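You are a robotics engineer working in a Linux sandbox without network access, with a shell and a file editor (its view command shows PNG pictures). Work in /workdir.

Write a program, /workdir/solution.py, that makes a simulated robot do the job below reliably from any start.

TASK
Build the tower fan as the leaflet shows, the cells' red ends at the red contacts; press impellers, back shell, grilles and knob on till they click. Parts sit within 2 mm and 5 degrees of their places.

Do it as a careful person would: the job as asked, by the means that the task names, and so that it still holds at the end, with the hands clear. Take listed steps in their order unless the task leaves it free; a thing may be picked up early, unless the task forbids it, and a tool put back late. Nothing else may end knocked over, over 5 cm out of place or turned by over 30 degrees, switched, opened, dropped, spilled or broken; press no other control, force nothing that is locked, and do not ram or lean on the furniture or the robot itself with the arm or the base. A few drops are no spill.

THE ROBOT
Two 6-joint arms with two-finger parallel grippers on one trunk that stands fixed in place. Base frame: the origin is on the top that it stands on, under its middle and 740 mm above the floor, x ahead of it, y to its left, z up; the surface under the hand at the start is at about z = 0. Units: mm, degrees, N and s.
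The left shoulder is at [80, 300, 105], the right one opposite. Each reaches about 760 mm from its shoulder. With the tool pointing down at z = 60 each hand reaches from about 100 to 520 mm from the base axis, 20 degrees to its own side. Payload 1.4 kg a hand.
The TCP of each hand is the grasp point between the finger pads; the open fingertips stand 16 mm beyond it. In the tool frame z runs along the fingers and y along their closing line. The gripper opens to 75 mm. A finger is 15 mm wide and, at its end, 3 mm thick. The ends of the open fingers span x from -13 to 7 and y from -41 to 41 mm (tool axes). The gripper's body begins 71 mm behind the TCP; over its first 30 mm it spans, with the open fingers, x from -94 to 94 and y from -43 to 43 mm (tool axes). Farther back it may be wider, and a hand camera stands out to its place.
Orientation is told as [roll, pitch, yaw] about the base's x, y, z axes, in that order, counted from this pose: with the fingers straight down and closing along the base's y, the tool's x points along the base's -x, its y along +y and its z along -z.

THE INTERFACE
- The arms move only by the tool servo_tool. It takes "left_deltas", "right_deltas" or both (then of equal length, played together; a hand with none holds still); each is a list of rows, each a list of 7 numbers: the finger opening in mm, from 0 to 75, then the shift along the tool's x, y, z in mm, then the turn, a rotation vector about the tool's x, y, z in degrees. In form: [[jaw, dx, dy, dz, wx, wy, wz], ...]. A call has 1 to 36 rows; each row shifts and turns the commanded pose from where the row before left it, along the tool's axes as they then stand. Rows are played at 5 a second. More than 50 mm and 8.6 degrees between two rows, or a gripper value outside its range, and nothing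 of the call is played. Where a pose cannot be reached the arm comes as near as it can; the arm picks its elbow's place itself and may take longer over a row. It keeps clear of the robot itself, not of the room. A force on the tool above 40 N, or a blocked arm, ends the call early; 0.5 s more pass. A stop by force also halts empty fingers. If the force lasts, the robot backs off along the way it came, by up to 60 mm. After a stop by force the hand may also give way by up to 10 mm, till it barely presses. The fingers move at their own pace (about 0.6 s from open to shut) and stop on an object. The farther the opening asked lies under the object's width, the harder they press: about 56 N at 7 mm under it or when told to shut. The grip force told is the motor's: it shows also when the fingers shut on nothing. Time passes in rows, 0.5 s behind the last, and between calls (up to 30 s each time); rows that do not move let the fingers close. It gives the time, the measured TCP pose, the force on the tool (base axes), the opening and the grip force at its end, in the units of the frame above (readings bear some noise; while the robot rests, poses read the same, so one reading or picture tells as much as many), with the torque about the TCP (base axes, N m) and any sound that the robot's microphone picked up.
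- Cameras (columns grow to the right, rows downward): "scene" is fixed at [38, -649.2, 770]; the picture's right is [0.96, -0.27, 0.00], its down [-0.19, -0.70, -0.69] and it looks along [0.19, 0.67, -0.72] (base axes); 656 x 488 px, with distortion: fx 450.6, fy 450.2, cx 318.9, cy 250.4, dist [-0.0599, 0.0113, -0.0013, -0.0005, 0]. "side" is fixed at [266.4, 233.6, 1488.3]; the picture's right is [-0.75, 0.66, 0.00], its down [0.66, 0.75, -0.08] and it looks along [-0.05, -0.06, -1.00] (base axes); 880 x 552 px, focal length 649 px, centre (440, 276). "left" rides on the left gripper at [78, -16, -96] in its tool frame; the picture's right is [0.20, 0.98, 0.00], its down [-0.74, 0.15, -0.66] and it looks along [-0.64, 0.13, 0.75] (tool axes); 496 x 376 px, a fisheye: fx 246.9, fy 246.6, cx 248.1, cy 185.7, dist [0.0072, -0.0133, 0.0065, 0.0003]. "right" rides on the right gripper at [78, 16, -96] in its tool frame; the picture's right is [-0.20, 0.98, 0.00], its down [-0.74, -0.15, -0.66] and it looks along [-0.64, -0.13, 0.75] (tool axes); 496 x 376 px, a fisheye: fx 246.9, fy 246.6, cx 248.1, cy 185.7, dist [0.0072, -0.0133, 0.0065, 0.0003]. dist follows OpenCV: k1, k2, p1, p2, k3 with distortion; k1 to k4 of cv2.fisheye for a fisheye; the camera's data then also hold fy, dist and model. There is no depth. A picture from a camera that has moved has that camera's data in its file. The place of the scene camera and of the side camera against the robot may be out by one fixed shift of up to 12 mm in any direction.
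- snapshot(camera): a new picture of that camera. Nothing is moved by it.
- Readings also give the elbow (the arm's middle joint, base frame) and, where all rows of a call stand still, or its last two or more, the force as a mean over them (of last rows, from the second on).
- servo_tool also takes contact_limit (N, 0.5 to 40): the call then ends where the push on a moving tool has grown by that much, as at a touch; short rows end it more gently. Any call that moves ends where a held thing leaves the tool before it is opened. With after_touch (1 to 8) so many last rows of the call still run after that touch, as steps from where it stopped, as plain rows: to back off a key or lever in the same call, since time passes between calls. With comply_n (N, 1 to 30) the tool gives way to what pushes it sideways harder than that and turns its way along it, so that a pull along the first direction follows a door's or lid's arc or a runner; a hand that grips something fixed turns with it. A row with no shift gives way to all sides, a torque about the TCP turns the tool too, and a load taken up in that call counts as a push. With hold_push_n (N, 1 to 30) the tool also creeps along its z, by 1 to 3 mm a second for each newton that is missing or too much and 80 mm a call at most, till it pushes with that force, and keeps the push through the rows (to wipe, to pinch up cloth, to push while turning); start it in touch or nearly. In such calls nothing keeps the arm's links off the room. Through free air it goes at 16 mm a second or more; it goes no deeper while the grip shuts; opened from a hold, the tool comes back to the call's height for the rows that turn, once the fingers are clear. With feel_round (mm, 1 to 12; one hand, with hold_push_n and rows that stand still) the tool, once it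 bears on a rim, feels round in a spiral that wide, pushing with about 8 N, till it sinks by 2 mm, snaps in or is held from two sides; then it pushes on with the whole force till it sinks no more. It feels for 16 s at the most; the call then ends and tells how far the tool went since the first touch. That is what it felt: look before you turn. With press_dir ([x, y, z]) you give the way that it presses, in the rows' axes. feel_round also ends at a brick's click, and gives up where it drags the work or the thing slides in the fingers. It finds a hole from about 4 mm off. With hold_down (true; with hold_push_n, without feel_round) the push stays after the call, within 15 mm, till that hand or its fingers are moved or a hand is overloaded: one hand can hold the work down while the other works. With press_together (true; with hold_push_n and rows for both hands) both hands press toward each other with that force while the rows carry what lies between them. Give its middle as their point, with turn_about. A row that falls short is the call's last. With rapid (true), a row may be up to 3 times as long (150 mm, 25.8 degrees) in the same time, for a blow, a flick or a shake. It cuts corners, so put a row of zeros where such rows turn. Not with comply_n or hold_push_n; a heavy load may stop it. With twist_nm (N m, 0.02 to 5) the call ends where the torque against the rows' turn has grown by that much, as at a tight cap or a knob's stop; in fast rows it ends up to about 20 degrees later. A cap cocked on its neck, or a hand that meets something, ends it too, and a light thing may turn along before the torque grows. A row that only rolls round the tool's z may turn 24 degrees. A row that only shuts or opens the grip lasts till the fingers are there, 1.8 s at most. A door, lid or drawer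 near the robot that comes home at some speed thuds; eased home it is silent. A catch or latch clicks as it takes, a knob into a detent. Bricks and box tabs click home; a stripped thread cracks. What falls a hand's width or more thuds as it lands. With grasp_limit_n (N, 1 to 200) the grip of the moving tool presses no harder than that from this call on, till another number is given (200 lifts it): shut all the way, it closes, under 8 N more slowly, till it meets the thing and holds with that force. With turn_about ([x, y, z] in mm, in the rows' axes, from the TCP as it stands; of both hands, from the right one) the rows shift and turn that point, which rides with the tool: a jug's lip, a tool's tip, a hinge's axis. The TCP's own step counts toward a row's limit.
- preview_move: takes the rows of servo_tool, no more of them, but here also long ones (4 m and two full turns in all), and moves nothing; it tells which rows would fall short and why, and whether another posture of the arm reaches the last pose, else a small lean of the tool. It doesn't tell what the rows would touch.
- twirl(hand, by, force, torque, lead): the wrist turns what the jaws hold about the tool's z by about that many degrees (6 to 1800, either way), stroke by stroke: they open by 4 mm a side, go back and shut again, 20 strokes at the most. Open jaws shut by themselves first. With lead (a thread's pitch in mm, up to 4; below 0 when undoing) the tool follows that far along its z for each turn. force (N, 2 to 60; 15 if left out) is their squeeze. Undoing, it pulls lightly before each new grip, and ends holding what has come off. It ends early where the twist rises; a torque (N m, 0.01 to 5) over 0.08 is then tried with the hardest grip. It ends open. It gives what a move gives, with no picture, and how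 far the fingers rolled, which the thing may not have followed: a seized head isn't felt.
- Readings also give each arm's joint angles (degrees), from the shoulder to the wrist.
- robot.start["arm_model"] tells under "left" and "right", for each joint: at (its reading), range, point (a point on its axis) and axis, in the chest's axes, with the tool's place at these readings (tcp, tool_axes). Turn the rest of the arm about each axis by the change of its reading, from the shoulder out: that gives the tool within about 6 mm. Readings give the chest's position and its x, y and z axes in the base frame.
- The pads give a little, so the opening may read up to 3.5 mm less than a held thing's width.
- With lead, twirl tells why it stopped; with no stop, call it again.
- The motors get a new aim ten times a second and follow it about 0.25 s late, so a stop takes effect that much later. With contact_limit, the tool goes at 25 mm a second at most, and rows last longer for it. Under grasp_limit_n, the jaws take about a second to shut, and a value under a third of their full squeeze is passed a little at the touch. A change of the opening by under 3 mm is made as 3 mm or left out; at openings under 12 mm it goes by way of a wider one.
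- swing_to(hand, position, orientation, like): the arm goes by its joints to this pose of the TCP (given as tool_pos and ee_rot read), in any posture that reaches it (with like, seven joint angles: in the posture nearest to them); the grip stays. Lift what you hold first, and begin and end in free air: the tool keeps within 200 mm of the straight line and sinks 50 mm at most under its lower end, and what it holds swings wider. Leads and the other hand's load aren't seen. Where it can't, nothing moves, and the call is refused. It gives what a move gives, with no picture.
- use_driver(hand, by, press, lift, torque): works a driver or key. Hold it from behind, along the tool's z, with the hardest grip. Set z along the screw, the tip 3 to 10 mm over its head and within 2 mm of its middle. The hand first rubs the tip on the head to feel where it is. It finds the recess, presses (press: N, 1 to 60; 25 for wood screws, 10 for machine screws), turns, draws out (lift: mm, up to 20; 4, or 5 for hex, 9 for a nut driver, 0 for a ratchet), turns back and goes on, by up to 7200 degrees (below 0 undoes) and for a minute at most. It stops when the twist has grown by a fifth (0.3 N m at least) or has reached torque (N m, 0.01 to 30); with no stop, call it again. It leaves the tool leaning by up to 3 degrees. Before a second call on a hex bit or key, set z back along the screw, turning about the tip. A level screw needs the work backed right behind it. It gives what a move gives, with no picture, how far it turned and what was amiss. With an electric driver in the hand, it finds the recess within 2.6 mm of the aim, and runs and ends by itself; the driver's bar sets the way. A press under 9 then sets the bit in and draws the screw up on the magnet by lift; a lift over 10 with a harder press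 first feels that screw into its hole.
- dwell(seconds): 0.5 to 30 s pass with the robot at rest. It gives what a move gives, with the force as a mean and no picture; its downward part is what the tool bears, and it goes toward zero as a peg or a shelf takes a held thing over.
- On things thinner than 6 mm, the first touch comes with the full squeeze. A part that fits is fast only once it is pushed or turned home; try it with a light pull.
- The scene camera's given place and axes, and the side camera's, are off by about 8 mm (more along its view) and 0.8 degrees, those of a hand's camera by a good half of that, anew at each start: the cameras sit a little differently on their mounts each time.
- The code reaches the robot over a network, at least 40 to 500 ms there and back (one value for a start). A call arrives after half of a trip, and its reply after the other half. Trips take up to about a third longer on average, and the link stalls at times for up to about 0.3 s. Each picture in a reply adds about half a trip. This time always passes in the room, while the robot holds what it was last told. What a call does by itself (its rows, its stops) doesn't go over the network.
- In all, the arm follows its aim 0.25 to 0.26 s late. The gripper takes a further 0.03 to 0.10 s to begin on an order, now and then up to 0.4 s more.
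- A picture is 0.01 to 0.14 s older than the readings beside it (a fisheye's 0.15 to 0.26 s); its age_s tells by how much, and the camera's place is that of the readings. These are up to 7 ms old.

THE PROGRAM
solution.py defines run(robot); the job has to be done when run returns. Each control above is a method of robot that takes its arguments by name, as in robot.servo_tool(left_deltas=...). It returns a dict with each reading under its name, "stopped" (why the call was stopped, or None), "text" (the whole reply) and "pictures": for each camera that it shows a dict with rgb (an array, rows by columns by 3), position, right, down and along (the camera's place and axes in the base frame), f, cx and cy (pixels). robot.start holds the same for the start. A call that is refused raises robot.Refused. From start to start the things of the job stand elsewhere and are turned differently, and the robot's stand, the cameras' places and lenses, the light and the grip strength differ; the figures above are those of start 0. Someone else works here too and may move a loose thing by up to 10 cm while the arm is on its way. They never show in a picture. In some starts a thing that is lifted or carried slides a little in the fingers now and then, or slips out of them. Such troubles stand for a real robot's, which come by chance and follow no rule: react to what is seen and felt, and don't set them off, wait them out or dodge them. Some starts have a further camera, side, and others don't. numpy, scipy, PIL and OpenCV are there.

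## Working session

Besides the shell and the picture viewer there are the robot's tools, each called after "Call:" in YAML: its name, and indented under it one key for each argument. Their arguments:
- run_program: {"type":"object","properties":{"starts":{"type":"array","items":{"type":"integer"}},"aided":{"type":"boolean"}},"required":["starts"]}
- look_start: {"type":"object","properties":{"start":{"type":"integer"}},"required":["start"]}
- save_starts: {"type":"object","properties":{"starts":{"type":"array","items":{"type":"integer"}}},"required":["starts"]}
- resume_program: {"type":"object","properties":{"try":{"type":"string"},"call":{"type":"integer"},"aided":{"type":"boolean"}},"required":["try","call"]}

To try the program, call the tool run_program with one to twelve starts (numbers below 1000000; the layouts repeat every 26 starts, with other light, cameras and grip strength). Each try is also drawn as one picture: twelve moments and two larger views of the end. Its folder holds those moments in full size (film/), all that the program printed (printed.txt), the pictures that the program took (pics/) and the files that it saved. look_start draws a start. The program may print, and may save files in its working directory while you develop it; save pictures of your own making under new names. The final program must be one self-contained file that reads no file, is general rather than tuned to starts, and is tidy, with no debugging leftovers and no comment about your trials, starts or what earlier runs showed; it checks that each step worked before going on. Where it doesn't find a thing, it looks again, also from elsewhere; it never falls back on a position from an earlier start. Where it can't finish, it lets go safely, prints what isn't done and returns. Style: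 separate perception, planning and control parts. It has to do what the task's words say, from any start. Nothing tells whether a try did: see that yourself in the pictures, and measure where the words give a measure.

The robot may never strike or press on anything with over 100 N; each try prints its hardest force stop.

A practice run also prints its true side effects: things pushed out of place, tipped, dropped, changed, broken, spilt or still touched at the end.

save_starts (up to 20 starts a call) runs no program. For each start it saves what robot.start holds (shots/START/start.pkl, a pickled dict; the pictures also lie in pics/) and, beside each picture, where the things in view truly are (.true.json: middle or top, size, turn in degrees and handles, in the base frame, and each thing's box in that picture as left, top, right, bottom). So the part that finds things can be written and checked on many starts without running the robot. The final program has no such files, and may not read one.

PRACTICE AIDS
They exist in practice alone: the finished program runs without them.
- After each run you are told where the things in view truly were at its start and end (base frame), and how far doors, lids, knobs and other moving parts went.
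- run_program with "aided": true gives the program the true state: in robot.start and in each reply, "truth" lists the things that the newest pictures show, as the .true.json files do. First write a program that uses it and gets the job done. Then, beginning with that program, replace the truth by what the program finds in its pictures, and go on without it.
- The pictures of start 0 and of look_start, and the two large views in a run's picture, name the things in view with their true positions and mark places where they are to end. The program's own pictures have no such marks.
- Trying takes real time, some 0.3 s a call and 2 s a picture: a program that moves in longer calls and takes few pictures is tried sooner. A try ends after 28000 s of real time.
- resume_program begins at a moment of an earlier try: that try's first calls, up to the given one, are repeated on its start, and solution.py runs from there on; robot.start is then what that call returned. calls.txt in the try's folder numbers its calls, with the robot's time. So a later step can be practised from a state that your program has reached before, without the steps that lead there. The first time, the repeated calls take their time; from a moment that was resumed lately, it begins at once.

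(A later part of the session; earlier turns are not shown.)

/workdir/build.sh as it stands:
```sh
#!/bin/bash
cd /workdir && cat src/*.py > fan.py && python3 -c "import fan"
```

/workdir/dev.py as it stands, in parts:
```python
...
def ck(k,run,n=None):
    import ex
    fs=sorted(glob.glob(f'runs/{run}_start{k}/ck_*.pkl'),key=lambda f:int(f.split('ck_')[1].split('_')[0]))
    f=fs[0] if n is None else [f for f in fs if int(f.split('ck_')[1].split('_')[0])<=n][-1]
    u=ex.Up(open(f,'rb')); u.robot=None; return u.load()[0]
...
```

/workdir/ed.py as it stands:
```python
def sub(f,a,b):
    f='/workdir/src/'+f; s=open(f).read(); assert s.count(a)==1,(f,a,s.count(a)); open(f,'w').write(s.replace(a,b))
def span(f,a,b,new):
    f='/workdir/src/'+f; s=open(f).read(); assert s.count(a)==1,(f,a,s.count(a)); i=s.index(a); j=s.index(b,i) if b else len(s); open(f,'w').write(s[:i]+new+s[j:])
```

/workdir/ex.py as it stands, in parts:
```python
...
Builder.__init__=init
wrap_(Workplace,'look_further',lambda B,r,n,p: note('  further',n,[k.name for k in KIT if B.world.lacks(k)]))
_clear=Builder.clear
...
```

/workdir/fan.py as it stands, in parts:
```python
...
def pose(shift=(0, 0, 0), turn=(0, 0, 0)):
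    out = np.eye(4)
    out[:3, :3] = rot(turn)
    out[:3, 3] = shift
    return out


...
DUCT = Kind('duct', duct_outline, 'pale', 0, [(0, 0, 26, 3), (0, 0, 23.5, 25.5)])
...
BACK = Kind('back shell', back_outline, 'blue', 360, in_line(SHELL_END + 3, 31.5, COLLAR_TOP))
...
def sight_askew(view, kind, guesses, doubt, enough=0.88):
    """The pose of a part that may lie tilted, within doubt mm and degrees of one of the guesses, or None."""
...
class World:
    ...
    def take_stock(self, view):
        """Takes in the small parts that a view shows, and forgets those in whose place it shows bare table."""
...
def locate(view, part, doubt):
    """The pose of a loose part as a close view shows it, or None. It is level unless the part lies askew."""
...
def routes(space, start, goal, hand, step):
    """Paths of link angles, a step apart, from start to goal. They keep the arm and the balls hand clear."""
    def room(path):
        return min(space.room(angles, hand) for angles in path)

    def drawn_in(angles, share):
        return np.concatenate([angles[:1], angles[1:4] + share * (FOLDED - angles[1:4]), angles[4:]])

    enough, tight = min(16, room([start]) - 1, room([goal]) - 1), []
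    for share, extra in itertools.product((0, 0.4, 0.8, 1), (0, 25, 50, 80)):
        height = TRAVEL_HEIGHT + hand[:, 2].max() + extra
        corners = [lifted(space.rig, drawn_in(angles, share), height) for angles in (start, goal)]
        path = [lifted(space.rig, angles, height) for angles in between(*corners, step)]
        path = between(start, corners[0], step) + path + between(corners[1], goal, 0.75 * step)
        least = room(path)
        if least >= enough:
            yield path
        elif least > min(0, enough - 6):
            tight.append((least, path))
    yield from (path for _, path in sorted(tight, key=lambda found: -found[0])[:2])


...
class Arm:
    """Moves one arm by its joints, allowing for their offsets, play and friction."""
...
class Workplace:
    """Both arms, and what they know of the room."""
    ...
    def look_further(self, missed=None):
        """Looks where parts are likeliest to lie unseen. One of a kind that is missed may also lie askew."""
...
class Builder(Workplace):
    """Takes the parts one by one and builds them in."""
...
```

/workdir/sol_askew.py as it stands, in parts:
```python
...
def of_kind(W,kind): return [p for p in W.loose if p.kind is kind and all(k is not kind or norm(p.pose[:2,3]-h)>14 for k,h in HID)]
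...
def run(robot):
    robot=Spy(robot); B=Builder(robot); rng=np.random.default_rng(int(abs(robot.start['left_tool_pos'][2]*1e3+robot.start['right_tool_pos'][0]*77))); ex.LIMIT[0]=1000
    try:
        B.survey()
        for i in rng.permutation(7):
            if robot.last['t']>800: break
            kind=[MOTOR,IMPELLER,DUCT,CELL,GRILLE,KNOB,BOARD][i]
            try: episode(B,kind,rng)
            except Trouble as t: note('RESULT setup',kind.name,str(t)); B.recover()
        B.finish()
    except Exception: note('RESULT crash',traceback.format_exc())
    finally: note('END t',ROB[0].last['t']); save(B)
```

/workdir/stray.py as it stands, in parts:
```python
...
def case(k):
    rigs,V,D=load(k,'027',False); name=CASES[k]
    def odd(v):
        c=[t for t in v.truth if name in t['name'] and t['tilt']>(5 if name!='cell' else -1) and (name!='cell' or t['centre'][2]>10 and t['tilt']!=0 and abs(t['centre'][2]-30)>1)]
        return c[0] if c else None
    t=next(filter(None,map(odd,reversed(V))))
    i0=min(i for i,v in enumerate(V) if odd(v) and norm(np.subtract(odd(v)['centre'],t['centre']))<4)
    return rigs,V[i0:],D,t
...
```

```bash
cd /workdir && export OMP_NUM_THREADS=1; tail -n 3 o1.txt; tail -n 3 o2.txt; grep -n "min(0, enough" src/k_plan.py; python3 - <<'E'
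from ed import *
sub('k_plan.py','least > min(0, enough - 6)','least > min(0, enough - 10)')
E
./build.sh; grep -n "min(0, enough" fan.py; head -c 200 solution.py
```

```text
16 49 []
18 59 ['put mot -5/-7']
20 55 []
17 55 []
19 49 []
21 51 []
170:        elif least > min(0, enough - 6):
1371:        elif least > min(0, enough - 10):
import sys
sys.path.insert(0,"/workdir")
import ex,fan,traceback
from ex import *
HID=[]
def of_kind(W,kind): return [p for p in W.loose if p.kind is kind and all(k is not kind or norm(p.pose[:2,3]-h)
```

Call:
run_program:
  starts: [156,157,163,165,169,170,172,173,175,177,178,179]
  aided: true

```text
start 156: the program ran to its end; ended at 210 s after 97 calls; force stops 0; side effects: none; picture: runs/028_start156/film.png
truly, at the start (base frame, mm): tower fan motor middle [151.0, 450.0, 20.0], turned 158.0 degrees; air duct middle [159.0, -46.0, 13.0], turned 29.0 degrees; tower fan motor middle [513.0, 507.0, 20.0], turned 20.0 degrees; air duct middle [201.0, -200.0, 13.0], turned 16.0 degrees; tower fan motor middle [252.0, 446.0, 20.0], turned 152.0 degrees; air duct middle [345.0, -344.0, 13.0], turned 18.0 degrees; red-tipped cell middle [332.0, 369.0, 17.0], turned -78.0 degrees; red-tipped cell middle [538.0, 389.0, 9.0], turned -43.0 degrees; control board middle [468.0, -158.0, 26.0], turned 75.0 degrees; impeller middle [457.0, 245.0, 7.0], turned -2.0 degrees; impeller middle [443.0, 346.0, 7.0], turned -135.0 degrees; impeller middle [314.0, 566.0, 7.0], turned 86.0 degrees; tower fan back shell middle [383.0, 138.0, 21.0], turned -89.0 degrees; speed knob middle [396.0, -222.0, 8.0], turned -150.0 degrees; inlet grille middle [341.0, -118.0, 6.0], turned 146.0 degrees; inlet grille middle [227.0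, -379.0, 6.0], turned 1.0 degrees
truly, at the end (base frame, mm): tower fan motor middle [151.0, 450.0, 20.0], turned 158.0 degrees; air duct middle [316.0, 598.0, 21.0], turned 173.0 degrees; tower fan motor middle [513.0, 507.0, 20.0], turned 20.0 degrees; air duct middle [201.0, -200.0, 13.0], turned 16.0 degrees; tower fan motor middle [252.0, 446.0, 20.0], turned 152.0 degrees; air duct middle [345.0, -344.0, 13.0], turned 18.0 degrees; red-tipped cell middle [332.0, 369.0, 17.0], turned -78.0 degrees; red-tipped cell middle [538.0, 389.0, 9.0], turned -43.0 degrees; control board middle [468.0, -158.0, 26.0], turned 75.0 degrees; impeller middle [457.0, 245.0, 7.0], turned -2.0 degrees; impeller middle [443.0, 346.0, 7.0], turned -135.0 degrees; impeller middle [314.0, 566.0, 7.0], turned 86.0 degrees; tower fan back shell middle [383.0, 138.0, 21.0], turned -89.0 degrees; speed knob middle [396.0, -222.0, 8.0], turned -150.0 degrees; inlet grille middle [341.0, -118.0, 6.0], turned 146.0 degrees; inlet grille middle [227.0, -379.0, 6.0], turned 1.0 degrees

start 157: the program ran to its end; ended at 202 s after 94 calls; force stops 0; side effects: none; picture: runs/028_start157/film.png
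truly, at the start (base frame, mm): tower fan motor middle [121.0, -31.0, 20.0], turned 117.0 degrees; air duct middle [48.0, -460.0, 13.0], turned -143.0 degrees; tower fan motor middle [269.0, 387.0, 20.0], turned 143.0 degrees; air duct middle [2.0, -127.0, 13.0], turned -74.0 degrees; tower fan motor middle [173.0, 303.0, 20.0], turned 160.0 degrees; air duct middle [354.0, -259.0, 13.0], turned 75.0 degrees; red-tipped cell middle [352.0, 201.0, 17.0], turned 100.0 degrees; red-tipped cell middle [466.0, 309.0, 9.0], turned -69.0 degrees; control board middle [344.0, -342.0, 26.0], turned -172.0 degrees; impeller middle [124.0, 165.0, 7.0], turned -2.0 degrees; impeller middle [264.0, 291.0, 7.0], turned 180.0 degrees; impeller middle [364.0, 331.0, 7.0], turned -113.0 degrees; tower fan back shell middle [345.0, -4.0, 21.0], turned 94.0 degrees; speed knob middle [433.0, -494.0, 8.0], turned 3.0 degrees; inlet grille middle [212.0, -304.0, 6.0], turned 162.0 degrees; inlet grille middle [174.0, -447.0, 6.0], turned 16.0 degrees
truly, at the end (base frame, mm): tower fan motor middle [121.0, -31.0, 20.0], turned 117.0 degrees; air duct middle [48.0, -460.0, 13.0], turned -143.0 degrees; tower fan motor middle [269.0, 387.0, 20.0], turned 143.0 degrees; air duct middle [2.0, -127.0, 13.0], turned -74.0 degrees; tower fan motor middle [173.0, 303.0, 20.0], turned 160.0 degrees; air duct middle [354.0, -259.0, 13.0], turned 75.0 degrees; red-tipped cell middle [352.0, 201.0, 17.0], turned 100.0 degrees; red-tipped cell middle [466.0, 309.0, 9.0], turned -69.0 degrees; control board middle [344.0, -342.0, 26.0], turned -172.0 degrees; impeller middle [124.0, 165.0, 7.0], turned -2.0 degrees; impeller middle [264.0, 291.0, 7.0], turned 180.0 degrees; impeller middle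 [364.0, 331.0, 7.0], turned -113.0 degrees; tower fan back shell middle [345.0, -4.0, 21.0], turned 94.0 degrees; speed knob middle [349.0, -443.0, 11.0], turned -64.0 degrees; inlet grille middle [212.0, -304.0, 6.0], turned 162.0 degrees; inlet grille middle [174.0, -447.0, 6.0], turned 16.0 degrees

start 163: the program ran to its end; ended at 191 s after 98 calls; force stops 0; side effects: none; picture: runs/028_start163/film.png
truly, at the start (base frame, mm): tower fan motor middle [255.0, 241.0, 20.0], turned -66.0 degrees; air duct middle [133.0, -584.0, 13.0], turned -121.0 degrees; tower fan motor middle [113.0, 69.0, 20.0], turned 88.0 degrees; air duct middle [354.0, -526.0, 13.0], turned 13.0 degrees; tower fan motor middle [469.0, 173.0, 20.0], turned -147.0 degrees; air duct middle [255.0, -648.0, 13.0], turned 129.0 degrees; red-tipped cell middle [340.0, 56.0, 9.0], turned 2.0 degrees; red-tipped cell middle [587.0, 72.0, 9.0], turned -94.0 degrees; control board middle [439.0, -510.0, 26.0], turned -5.0 degrees; impeller middle [174.0, -14.0, 7.0], turned 134.0 degrees; impeller middle [363.0, 8.0, 7.0], turned -103.0 degrees; impeller middle [383.0, 259.0, 7.0], turned 94.0 degrees; tower fan back shell middle [417.0, -212.0, 21.0], turned -70.0 degrees; speed knob middle [214.0, -575.0, 8.0], turned 63.0 degrees; inlet grille middle [169.0, -263.0, 6.0], turned -127.0 degrees; inlet grille middle [548.0, -510.0, 6.0], turned -171.0 degrees
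truly, at the end (base frame, mm): tower fan motor middle [255.0, 241.0, 20.0], turned -66.0 degrees; air duct middle [133.0, -584.0, 13.0], turned -121.0 degrees; tower fan motor middle [113.0, 69.0, 20.0], turned 88.0 degrees; air duct middle [354.0, -526.0, 13.0], turned 13.0 degrees; tower fan motor middle [469.0, 173.0, 20.0], turned -147.0 degrees; air duct middle [255.0, -648.0, 13.0], turned 129.0 degrees; red-tipped cell middle [340.0, 56.0, 9.0], turned 2.0 degrees; red-tipped cell middle [587.0, 72.0, 9.0], turned -94.0 degrees; control board middle [439.0, -510.0, 26.0], turned -5.0 degrees; impeller middle [174.0, -14.0, 7.0], turned 134.0 degrees; impeller middle [363.0, 8.0, 7.0], turned -103.0 degrees; impeller middle [383.0, 259.0, 7.0], turned 94.0 degrees; tower fan back shell middle [417.0, -212.0, 21.0], turned -70.0 degrees; speed knob middle [214.0, -575.0, 8.0], turned 63.0 degrees; inlet grille middle [169.0, -263.0, 6.0], turned -127.0 degrees; inlet grille middle [548.0, -510.0, 6.0], turned -171.0 degrees

start 165: the program ran to its end; ended at 186 s after 93 calls; force stops 0; side effects: none; picture: runs/028_start165/film.png
truly, at the start (base frame, mm): tower fan motor middle [223.0, 384.0, 20.0], turned 137.0 degrees; air duct middle [343.0, -136.0, 13.0], turned 154.0 degrees; tower fan motor middle [233.0, 577.0, 20.0], turned -51.0 degrees; air duct middle [525.0, -277.0, 13.0], turned -93.0 degrees; tower fan motor middle [443.0, 514.0, 20.0], turned -1.0 degrees; air duct middle [312.0, -316.0, 13.0], turned -19.0 degrees; red-tipped cell middle [354.0, 430.0, 17.0], turned -96.0 degrees; red-tipped cell middle [398.0, 426.0, 17.0], turned -96.0 degrees; control board middle [464.0, -55.0, 26.0], turned -120.0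 degrees; impeller middle [201.0, 78.0, 7.0], turned 30.0 degrees; impeller middle [586.0, 342.0, 7.0], turned -66.0 degrees; impeller middle [391.0, 605.0, 7.0], turned -37.0 degrees; tower fan back shell middle [415.0, 148.0, 21.0], turned -77.0 degrees; speed knob middle [290.0, -210.0, 8.0], turned -149.0 degrees; inlet grille middle [128.0, 59.0, 6.0], turned 1.0 degrees; inlet grille middle [99.0, -114.0, 6.0], turned 85.0 degrees
truly, at the end (base frame, mm): tower fan motor middle [223.0, 384.0, 20.0], turned 137.0 degrees; air duct middle [343.0, -136.0, 13.0], turned 154.0 degrees; tower fan motor middle [233.0, 577.0, 20.0], turned -51.0 degrees; air duct middle [525.0, -277.0, 13.0], turned -93.0 degrees; tower fan motor middle [443.0, 514.0, 20.0], turned -1.0 degrees; air duct middle [312.0, -316.0, 13.0], turned -19.0 degrees; red-tipped cell middle [354.0, 430.0, 17.0], turned -96.0 degrees; red-tipped cell middle [398.0, 426.0, 17.0], turned -96.0 degrees; control board middle [464.0, -55.0, 26.0], turned -120.0 degrees; impeller middle [201.0, 78.0, 7.0], turned 30.0 degrees; impeller middle [586.0, 342.0, 7.0], turned -66.0 degrees; impeller middle [391.0, 605.0, 7.0], turned -37.0 degrees; tower fan back shell middle [415.0, 148.0, 21.0], turned -77.0 degrees; speed knob middle [181.0, 52.0, 11.0], turned -64.0 degrees; inlet grille middle [128.0, 59.0, 6.0], turned 1.0 degrees; inlet grille middle [99.0, -114.0, 6.0], turned 85.0 degrees

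start 169: the program ran to its end; ended at 223 s after 103 calls; force stops 0; side effects: none; picture: runs/028_start169/film.png
truly, at the start (base frame, mm): tower fan motor middle [426.0, 518.0, 20.0], turned -86.0 degrees; air duct middle [127.0, -102.0, 13.0], turned -81.0 degrees; tower fan motor middle [242.0, 484.0, 20.0], turned 138.0 degrees; air duct middle [434.0, -359.0, 13.0], turned -52.0 degrees; tower fan motor middle [116.0, 556.0, 20.0], turned -19.0 degrees; air duct middle [282.0, -282.0, 13.0], turned -13.0 degrees; red-tipped cell middle [256.0, 380.0, 9.0], turned 93.0 degrees; red-tipped cell middle [501.0, 378.0, 9.0], turned -83.0 degrees; control board middle [198.0, -124.0, 26.0], turned -20.0 degrees; impeller middle [151.0, 150.0, 7.0], turned 27.0 degrees; impeller middle [197.0, 333.0, 7.0], turned -47.0 degrees; impeller middle [357.0, 487.0, 7.0], turned 78.0 degrees; tower fan back shell middle [390.0, 99.0, 21.0], turned -89.0 degrees; speed knob middle [302.0, -207.0, 8.0], turned 161.0 degrees; inlet grille middle [159.0, -352.0, 6.0], turned -99.0 degrees; inlet grille middle [422.0, -144.0, 6.0], turned 7.0 degrees
truly, at the end (base frame, mm): tower fan motor middle [426.0, 518.0, 20.0], turned -86.0 degrees; air duct middle [127.0, -102.0, 13.0], turned -81.0 degrees; tower fan motor middle [242.0, 484.0, 20.0], turned 138.0 degrees; air duct middle [434.0, -359.0, 13.0], turned -52.0 degrees; tower fan motor middle [116.0, 556.0, 20.0], turned -19.0 degrees; air duct middle [282.0, -282.0, 13.0], turned -13.0 degrees; red-tipped cell middle [256.0, 380.0, 9.0], turned 93.0 degrees; red-tipped cell middle [501.0, 378.0, 9.0], turned -83.0 degrees; control board middle [198.0, -124.0, 26.0], turned -20.0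 degrees; impeller middle [151.0, 150.0, 7.0], turned 27.0 degrees; impeller middle [197.0, 333.0, 7.0], turned -47.0 degrees; impeller middle [357.0, 487.0, 7.0], turned 78.0 degrees; tower fan back shell middle [390.0, 99.0, 21.0], turned -89.0 degrees; speed knob middle [347.0, -131.0, 8.0], turned 14.0 degrees; inlet grille middle [159.0, -352.0, 6.0], turned -99.0 degrees; inlet grille middle [422.0, -144.0, 6.0], turned 7.0 degrees

start 170: the program ran to its end; ended at 201 s after 100 calls; force stops 0; side effects: none; picture: runs/028_start170/film.png
truly, at the start (base frame, mm): tower fan motor middle [558.0, 338.0, 20.0], turned 74.0 degrees; air duct middle [455.0, -180.0, 13.0], turned 16.0 degrees; tower fan motor middle [97.0, 434.0, 20.0], turned 120.0 degrees; air duct middle [603.0, -266.0, 13.0], turned -63.0 degrees; tower fan motor middle [455.0, 381.0, 20.0], turned 36.0 degrees; air duct middle [253.0, -485.0, 13.0], turned 9.0 degrees; red-tipped cell middle [332.0, 273.0, 17.0], turned -114.0 degrees; red-tipped cell middle [372.0, 255.0, 17.0], turned -114.0 degrees; control board middle [381.0, -170.0, 26.0], turned 150.0 degrees; impeller middle [211.0, 12.0, 7.0], turned -92.0 degrees; impeller middle [175.0, 275.0, 7.0], turned -96.0 degrees; impeller middle [214.0, 500.0, 7.0], turned 103.0 degrees; tower fan back shell middle [414.0, 41.0, 21.0], turned 111.0 degrees; speed knob middle [402.0, -341.0, 8.0], turned 12.0 degrees; inlet grille middle [122.0, 21.0, 6.0], turned 52.0 degrees; inlet grille middle [109.0, -99.0, 6.0], turned -2.0 degrees
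truly, at the end (base frame, mm): tower fan motor middle [558.0, 338.0, 20.0], turned 74.0 degrees; air duct middle [455.0, -180.0, 13.0], turned 16.0 degrees; tower fan motor middle [97.0, 434.0, 20.0], turned 120.0 degrees; air duct middle [603.0, -266.0, 13.0], turned -63.0 degrees; tower fan motor middle [455.0, 381.0, 20.0], turned 36.0 degrees; air duct middle [253.0, -485.0, 13.0], turned 9.0 degrees; red-tipped cell middle [126.0, 62.0, 9.0], turned 4.0 degrees; red-tipped cell middle [372.0, 255.0, 17.0], turned -114.0 degrees; control board middle [381.0, -170.0, 26.0], turned 150.0 degrees; impeller middle [211.0, 12.0, 7.0], turned -92.0 degrees; impeller middle [175.0, 275.0, 7.0], turned -96.0 degrees; impeller middle [214.0, 500.0, 7.0], turned 103.0 degrees; tower fan back shell middle [414.0, 41.0, 21.0], turned 111.0 degrees; speed knob middle [402.0, -341.0, 8.0], turned 12.0 degrees; inlet grille middle [122.0, 15.0, 6.0], turned 49.0 degrees; inlet grille middle [109.0, -99.0, 6.0], turned -2.0 degrees

start 172: the program ran to its end; ended at 234 s after 111 calls; force stops 0; side effects: none; picture: runs/028_start172/film.png
truly, at the start (base frame, mm): tower fan motor middle [243.0, 491.0, 20.0], turned -40.0 degrees; air duct middle [300.0, -264.0, 13.0], turned -45.0 degrees; tower fan motor middle [-33.0, 486.0, 20.0], turned 164.0 degrees; air duct middle [367.0, 66.0, 13.0], turned 9.0 degrees; tower fan motor middle [273.0, 642.0, 20.0], turned 164.0 degrees; air duct middle [230.0, -126.0, 13.0], turned 135.0 degrees; red-tipped cell middle [233.0, 567.0, 9.0], turned 173.0 degrees; red-tipped cell middle [412.0, 537.0, 9.0], turned -49.0 degrees; control board middle [63.0, 127.0, 26.0], turned 43.0 degrees; impeller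 middle [301.0, 392.0, 7.0], turned -168.0 degrees; impeller middle [-68.0, 402.0, 7.0], turned -73.0 degrees; impeller middle [106.0, 594.0, 7.0], turned -94.0 degrees; tower fan back shell middle [282.0, 196.0, 21.0], turned -94.0 degrees; speed knob middle [305.0, -61.0, 8.0], turned 163.0 degrees; inlet grille middle [374.0, -127.0, 6.0], turned 109.0 degrees; inlet grille middle [125.0, -36.0, 6.0], turned -139.0 degrees
truly, at the end (base frame, mm): tower fan motor middle [243.0, 491.0, 20.0], turned -40.0 degrees; air duct middle [300.0, -264.0, 13.0], turned -45.0 degrees; tower fan motor middle [-33.0, 486.0, 20.0], turned 164.0 degrees; air duct middle [367.0, 66.0, 13.0], turned 9.0 degrees; tower fan motor middle [273.0, 642.0, 20.0], turned 164.0 degrees; air duct middle [230.0, -126.0, 13.0], turned 135.0 degrees; red-tipped cell middle [233.0, 567.0, 9.0], turned 173.0 degrees; red-tipped cell middle [412.0, 537.0, 9.0], turned -49.0 degrees; control board middle [242.0, 596.0, 34.0], turned -167.0 degrees; impeller middle [301.0, 392.0, 7.0], turned -168.0 degrees; impeller middle [-68.0, 402.0, 7.0], turned -73.0 degrees; impeller middle [106.0, 594.0, 7.0], turned -94.0 degrees; tower fan back shell middle [282.0, 196.0, 21.0], turned -94.0 degrees; speed knob middle [305.0, -61.0, 8.0], turned 163.0 degrees; inlet grille middle [374.0, -127.0, 6.0], turned 109.0 degrees; inlet grille middle [125.0, -36.0, 6.0], turned -139.0 degrees

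start 173: the program ran to its end; ended at 224 s after 101 calls; force stops 0; side effects: none; picture: runs/028_start173/film.png
truly, at the start (base frame, mm): tower fan motor middle [171.0, 248.0, 20.0], turned 176.0 degrees; air duct middle [124.0, -101.0, 13.0], turned -20.0 degrees; tower fan motor middle [292.0, 320.0, 20.0], turned 102.0 degrees; air duct middle [331.0, -359.0, 13.0], turned -102.0 degrees; tower fan motor middle [145.0, 494.0, 20.0], turned 158.0 degrees; air duct middle [332.0, -265.0, 13.0], turned -93.0 degrees; red-tipped cell middle [438.0, 460.0, 9.0], turned 31.0 degrees; red-tipped cell middle [534.0, 316.0, 9.0], turned 121.0 degrees; control board middle [437.0, -358.0, 26.0], turned -149.0 degrees; impeller middle [189.0, 145.0, 7.0], turned 162.0 degrees; impeller middle [385.0, 359.0, 7.0], turned -128.0 degrees; impeller middle [358.0, 517.0, 7.0], turned -170.0 degrees; tower fan back shell middle [392.0, 22.0, 21.0], turned -83.0 degrees; speed knob middle [470.0, -267.0, 8.0], turned 21.0 degrees; inlet grille middle [143.0, 4.0, 6.0], turned 114.0 degrees; inlet grille middle [238.0, -294.0, 6.0], turned -44.0 degrees
truly, at the end (base frame, mm): tower fan motor middle [171.0, 248.0, 20.0], turned 176.0 degrees; air duct middle [124.0, -101.0, 13.0], turned -20.0 degrees; tower fan motor middle [292.0, 320.0, 20.0], turned 102.0 degrees; air duct middle [331.0, -359.0, 13.0], turned -102.0 degrees; tower fan motor middle [145.0, 494.0, 20.0], turned 158.0 degrees; air duct middle [332.0, -265.0, 13.0], turned -93.0 degrees; red-tipped cell middle [438.0, 460.0, 9.0], turned 31.0 degrees; red-tipped cell middle [534.0, 316.0, 9.0], turned 121.0 degrees; control board middle [437.0, -358.0, 26.0], turned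 -149.0 degrees; impeller middle [189.0, 145.0, 7.0], turned 162.0 degrees; impeller middle [385.0, 359.0, 7.0], turned -128.0 degrees; impeller middle [262.0, 37.0, 38.0], turned 91.0 degrees; tower fan back shell middle [392.0, 22.0, 21.0], turned -83.0 degrees; speed knob middle [470.0, -267.0, 8.0], turned 21.0 degrees; inlet grille middle [143.0, 4.0, 6.0], turned 114.0 degrees; inlet grille middle [238.0, -294.0, 6.0], turned -44.0 degrees

start 175: the program ran to its end; ended at 198 s after 98 calls; force stops 0; side effects: none; picture: runs/028_start175/film.png
truly, at the start (base frame, mm): tower fan motor middle [312.0, 297.0, 20.0], turned 84.0 degrees; air duct middle [383.0, -223.0, 13.0], turned 85.0 degrees; tower fan motor middle [220.0, 490.0, 20.0], turned -151.0 degrees; air duct middle [430.0, -414.0, 13.0], turned -179.0 degrees; tower fan motor middle [267.0, 394.0, 20.0], turned -62.0 degrees; air duct middle [337.0, -530.0, 13.0], turned 106.0 degrees; red-tipped cell middle [413.0, 233.0, 17.0], turned -117.0 degrees; red-tipped cell middle [408.0, 316.0, 9.0], turned 47.0 degrees; control board middle [471.0, -105.0, 26.0], turned -112.0 degrees; impeller middle [111.0, 131.0, 7.0], turned 114.0 degrees; impeller middle [519.0, 277.0, 7.0], turned 166.0 degrees; impeller middle [418.0, 418.0, 7.0], turned 3.0 degrees; tower fan back shell middle [377.0, 16.0, 21.0], turned -93.0 degrees; speed knob middle [165.0, -66.0, 8.0], turned 61.0 degrees; inlet grille middle [225.0, -254.0, 6.0], turned -117.0 degrees; inlet grille middle [348.0, -297.0, 6.0], turned 90.0 degrees
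truly, at the end (base frame, mm): tower fan motor middle [312.0, 297.0, 20.0], turned 84.0 degrees; air duct middle [383.0, -223.0, 13.0], turned 85.0 degrees; tower fan motor middle [220.0, 490.0, 20.0], turned -151.0 degrees; air duct middle [430.0, -414.0, 13.0], turned -179.0 degrees; tower fan motor middle [267.0, 394.0, 20.0], turned -62.0 degrees; air duct middle [337.0, -530.0, 13.0], turned 106.0 degrees; red-tipped cell middle [413.0, 233.0, 17.0], turned -117.0 degrees; red-tipped cell middle [408.0, 316.0, 9.0], turned 47.0 degrees; control board middle [471.0, -105.0, 26.0], turned -112.0 degrees; impeller middle [111.0, 131.0, 7.0], turned 114.0 degrees; impeller middle [519.0, 277.0, 7.0], turned 166.0 degrees; impeller middle [418.0, 418.0, 7.0], turned 3.0 degrees; tower fan back shell middle [377.0, 16.0, 21.0], turned -93.0 degrees; speed knob middle [394.0, 326.0, 11.0], turned -133.0 degrees; inlet grille middle [225.0, -254.0, 6.0], turned -117.0 degrees; inlet grille middle [348.0, -297.0, 6.0], turned 90.0 degrees

start 177: the program ran to its end; ended at 207 s after 95 calls; force stops 0; side effects: none; picture: runs/028_start177/film.png
truly, at the start (base frame, mm): tower fan motor middle [372.0, 568.0, 20.0], turned -83.0 degrees; air duct middle [141.0, 136.0, 13.0], turned 160.0 degrees; tower fan motor middle [146.0, 245.0, 20.0], turned -104.0 degrees; air duct middle [264.0, -102.0, 13.0], turned 119.0 degrees; tower fan motor middle [305.0, 677.0, 20.0], turned 53.0 degrees; air duct middle [319.0, -224.0, 13.0], turned 45.0 degrees; red-tipped cell middle [308.0, 498.0, 9.0], turned -144.0 degrees; red-tipped cell middle [495.0, 507.0, 9.0], turned 164.0 degrees; control board middle [178.0, -58.0, 26.0], turned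 -93.0 degrees; impeller middle [294.0, 424.0, 7.0], turned 81.0 degrees; impeller middle [136.0, 372.0, 7.0], turned -46.0 degrees; impeller middle [48.0, 555.0, 7.0], turned -123.0 degrees; tower fan back shell middle [378.0, 201.0, 21.0], turned -89.0 degrees; speed knob middle [478.0, 202.0, 8.0], turned 178.0 degrees; inlet grille middle [372.0, -5.0, 6.0], turned -85.0 degrees; inlet grille middle [508.0, -153.0, 6.0], turned 11.0 degrees
truly, at the end (base frame, mm): tower fan motor middle [372.0, 568.0, 20.0], turned -83.0 degrees; air duct middle [141.0, 136.0, 13.0], turned 160.0 degrees; tower fan motor middle [377.0, 220.0, 62.0], turned -174.0 degrees; air duct middle [264.0, -102.0, 13.0], turned 119.0 degrees; tower fan motor middle [305.0, 677.0, 20.0], turned 53.0 degrees; air duct middle [319.0, -224.0, 13.0], turned 45.0 degrees; red-tipped cell middle [308.0, 498.0, 9.0], turned -144.0 degrees; red-tipped cell middle [495.0, 507.0, 9.0], turned 164.0 degrees; control board middle [178.0, -58.0, 26.0], turned -93.0 degrees; impeller middle [294.0, 424.0, 7.0], turned 81.0 degrees; impeller middle [136.0, 372.0, 7.0], turned -46.0 degrees; impeller middle [48.0, 555.0, 7.0], turned -123.0 degrees; tower fan back shell middle [378.0, 201.0, 21.0], turned -89.0 degrees; speed knob middle [478.0, 202.0, 8.0], turned 178.0 degrees; inlet grille middle [372.0, -5.0, 6.0], turned -85.0 degrees; inlet grille middle [508.0, -153.0, 6.0], turned 11.0 degrees

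start 178: the program ran to its end; ended at 189 s after 100 calls; force stops 0; side effects: none; picture: runs/028_start178/film.png
truly, at the start (base frame, mm): tower fan motor middle [601.0, 495.0, 20.0], turned 39.0 degrees; air duct middle [157.0, 249.0, 13.0], turned 78.0 degrees; tower fan motor middle [126.0, 413.0, 20.0], turned 28.0 degrees; air duct middle [357.0, -84.0, 13.0], turned -42.0 degrees; tower fan motor middle [43.0, 562.0, 20.0], turned 142.0 degrees; air duct middle [357.0, -294.0, 13.0], turned -141.0 degrees; red-tipped cell middle [354.0, 547.0, 9.0], turned -96.0 degrees; red-tipped cell middle [441.0, 391.0, 9.0], turned -17.0 degrees; control board middle [314.0, -180.0, 26.0], turned -9.0 degrees; impeller middle [229.0, 451.0, 7.0], turned 166.0 degrees; impeller middle [417.0, 537.0, 7.0], turned -114.0 degrees; impeller middle [191.0, 655.0, 7.0], turned 8.0 degrees; tower fan back shell middle [385.0, 183.0, 21.0], turned -88.0 degrees; speed knob middle [146.0, 76.0, 8.0], turned 108.0 degrees; inlet grille middle [124.0, -64.0, 6.0], turned 130.0 degrees; inlet grille middle [246.0, -242.0, 6.0], turned 92.0 degrees
truly, at the end (base frame, mm): tower fan motor middle [601.0, 495.0, 20.0], turned 39.0 degrees; air duct middle [157.0, 249.0, 13.0], turned 78.0 degrees; tower fan motor middle [124.0, -14.0, 26.0], turned -62.0 degrees; air duct middle [357.0, -84.0, 13.0], turned -42.0 degrees; tower fan motor middle [43.0, 562.0, 20.0], turned 142.0 degrees; air duct middle [357.0, -294.0, 13.0], turned -141.0 degrees; red-tipped cell middle [354.0, 547.0, 9.0], turned -96.0 degrees; red-tipped cell middle [441.0, 391.0, 9.0], turned -17.0 degrees; control board middle [314.0, -180.0, 26.0], turned -9.0 degrees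; impeller middle [229.0, 451.0, 7.0], turned 166.0 degrees; impeller middle [417.0, 537.0, 7.0], turned -114.0 degrees; impeller middle [191.0, 655.0, 7.0], turned 8.0 degrees; tower fan back shell middle [385.0, 183.0, 21.0], turned -88.0 degrees; speed knob middle [146.0, 76.0, 8.0], turned 108.0 degrees; inlet grille middle [124.0, -64.0, 6.0], turned 130.0 degrees; inlet grille middle [246.0, -242.0, 6.0], turned 92.0 degrees

start 179: the program ran to its end; ended at 198 s after 104 calls; force stops 0; side effects: none; picture: runs/028_start179/film.png
truly, at the start (base frame, mm): tower fan motor middle [53.0, 114.0, 20.0], turned 149.0 degrees; air duct middle [371.0, -418.0, 13.0], turned 2.0 degrees; tower fan motor middle [196.0, 385.0, 20.0], turned -106.0 degrees; air duct middle [395.0, -304.0, 13.0], turned 74.0 degrees; tower fan motor middle [163.0, 99.0, 20.0], turned 157.0 degrees; air duct middle [201.0, -344.0, 13.0], turned 126.0 degrees; red-tipped cell middle [270.0, 137.0, 9.0], turned -97.0 degrees; red-tipped cell middle [525.0, 141.0, 9.0], turned 163.0 degrees; control board middle [277.0, -495.0, 26.0], turned 61.0 degrees; impeller middle [346.0, 142.0, 7.0], turned -40.0 degrees; impeller middle [481.0, 320.0, 7.0], turned -36.0 degrees; impeller middle [494.0, 246.0, 7.0], turned 101.0 degrees; tower fan back shell middle [424.0, -58.0, 21.0], turned -78.0 degrees; speed knob middle [468.0, -360.0, 8.0], turned 64.0 degrees; inlet grille middle [143.0, -63.0, 6.0], turned 173.0 degrees; inlet grille middle [549.0, -442.0, 6.0], turned -11.0 degrees
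truly, at the end (base frame, mm): tower fan motor middle [53.0, 114.0, 20.0], turned 149.0 degrees; air duct middle [371.0, -418.0, 13.0], turned 2.0 degrees; tower fan motor middle [196.0, 385.0, 20.0], turned -106.0 degrees; air duct middle [395.0, -304.0, 13.0], turned 74.0 degrees; tower fan motor middle [163.0, 99.0, 20.0], turned 157.0 degrees; air duct middle [201.0, -344.0, 13.0], turned 126.0 degrees; red-tipped cell middle [270.0, 137.0, 9.0], turned -97.0 degrees; red-tipped cell middle [525.0, 141.0, 9.0], turned 163.0 degrees; control board middle [277.0, -495.0, 26.0], turned 61.0 degrees; impeller middle [346.0, 142.0, 7.0], turned -40.0 degrees; impeller middle [481.0, 320.0, 7.0], turned -36.0 degrees; impeller middle [494.0, 246.0, 7.0], turned 101.0 degrees; tower fan back shell middle [424.0, -58.0, 21.0], turned -78.0 degrees; speed knob middle [188.0, -56.0, 11.0], turned 104.0 degrees; inlet grille middle [143.0, -63.0, 6.0], turned 173.0 degrees; inlet grille middle [549.0, -442.0, 6.0], turned -11.0 degrees
```

```bash
cd /workdir; grep -h "RESULT" -A0 runs/028_start*/notes.txt | cut -c1-200; tail -n 22 runs/028_start156/notes.txt | cut -c1-200
```

```text
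RESULT dropped duct at [317.6 598.6] on 15 [([316.0, 598.0, 21.0], 19)]
RESULT crash Traceback (most recent call last):
--
RESULT dropped knob at [361.0 -436.5] on 12 [([349.0, -443.0, 11.0], 90)]
RESULT crash Traceback (most recent call last):
--
RESULT dropped grille at [322.6 -192.8] on 25 []
RESULT crash Traceback (most recent call last):
--
RESULT dropped knob at [187.7 56.9] on 15 [([181.0, 52.0, 11.0], 85)]
RESULT crash Traceback (most recent call last):
--
RESULT dropped knob at [389.6 -139.0] on 12 [([347.0, -131.0, 8.0], 180)]
RESULT crash Traceback (most recent call last):
--
RESULT dropped cell at [127.2 55.5] on 12 [([126.0, 62.0, 9.0], 22)]
RESULT crash Traceback (most recent call last):
--
RESULT dropped board at [236.9 585.4] on 18 [([242.0, 596.0, 34.0], 22)]
RESULT crash Traceback (most recent call last):
--
RESULT dropped impeller at [264.1 37.7] on 25 [([262.0, 37.0, 38.0], 20)]
RESULT crash Traceback (most recent call last):
--
RESULT dropped knob at [400.6 324.6] on 18 [([394.0, 326.0, 11.0], 90)]
RESULT crash Traceback (most recent call last):
--
RESULT dropped motor at [376.3 221.8] on 42 [([377.0, 220.0, 62.0], 0)]
RESULT crash Traceback (most recent call last):
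--
RESULT dropped motor at [123.1 -22.6] on 12 [([124.0, -14.0, 26.0], 16)]
RESULT crash Traceback (most recent call last):
--
RESULT dropped knob at [175.1 -56.9] on 12 [([188.0, -56.0, 11.0], 85)]
RESULT crash Traceback (most recent call last):
SURVEY 124.90 [280.7 109.9 25.0 0.0 0.0 -90.1] n 65 {} cpu 39
  seen [160.4 -45.9 0.5] truth [-1.4 -0.1 13.0] z[0.0, 26.0] tilt 0 yaw 29.0
  seen [158.2 -46.0 0.4] truth [0.8 0.0 13.0] z[0.0, 26.0] tilt 0 yaw 29.0
  lower 2 [-0.1 -0.8 -0.4] [0.6 0.0 2.7]
   load 82 w 47.10 0.74 0.86 [0.3 0.4 -0.5 0.6 0.1 0.0]
RESULT dropped duct at [317.6 598.6] on 15 [([316.0, 598.0, 21.0], 19)]
RESULT crash Traceback (most recent call last):
  File "solution.py", line 51, in run
    try: episode(B,kind,rng)
         ~~~~~~~^^^^^^^^^^^^
  File "solution.py", line 38, in episode
    B.look_further(kind)
    ~~~~~~~~~~~~~~^^^^^^
  File "/workdir/ex.py", line 72, in g
    if after: after(self,r,ROB[0].n-n,pre,*a,**k)
              ~~~~~^^^^^^^^^^^^^^^^^^^^^^^^^^^^^^
TypeError: <lambda>() takes 4 positional arguments but 5 were given

END t 209.70
```

```bash
cd /workdir && export OMP_NUM_THREADS=1; sed -i "s/wrap_(Workplace,'look_further',lambda B,r,n,p: /wrap_(Workplace,'look_further',lambda B,r,n,p,*a: /" ex.py && sed -i 's/for i in rng.permutation(7):/for i in list(rng.permutation(7))+list(rng.permutation(5)):/; s/GRILLE,KNOB,BOARD\]\[i\]/GRILLE,IMPELLER,BOARD][i]/' sol_askew.py && cp sol_askew.py solution.py && python3 - <<'E'
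import sol_askew,ex,fan
from ex import *
# dry check of the search path on recorded data
from stray import *
rigs,V,D,t=case(143); S=ck(143,'027',10**6); B=Builder.__new__(Builder); B.__dict__.update(S); W=B.world
W.loose=[p for p in W.loose if p.kind is not DUCT]
class R: n=0; truth=[]
ROB[0]=R; ex.note=print
v=[v for v in V if v.tag=='look_further'][0]; Workplace.travel=lambda *a:None; Arm.look=lambda a:v
B.look_further(DUCT); print([(p.askew,p.pose[:3,3]) for p in W.of_kind(DUCT)])
p=W.of_kind(DUCT)[0]; print(locate(v,p,18)[:3,3]); W.take_stock(v); print([(p.askew,p.pose[:3,3]) for p in W.of_kind(DUCT)])
print(sight_askew(v,BACK,[W.of_kind(BACK)[0].pose],18))
E
rm -f notes.txt
```

```text
  further 0 ['duct']
[(np.False_, array([162.98, -91.54,   0.  ]))]
[162.91 -91.62   0.15]
[(np.False_, array([162.98, -91.54,   0.  ]))]
None
```

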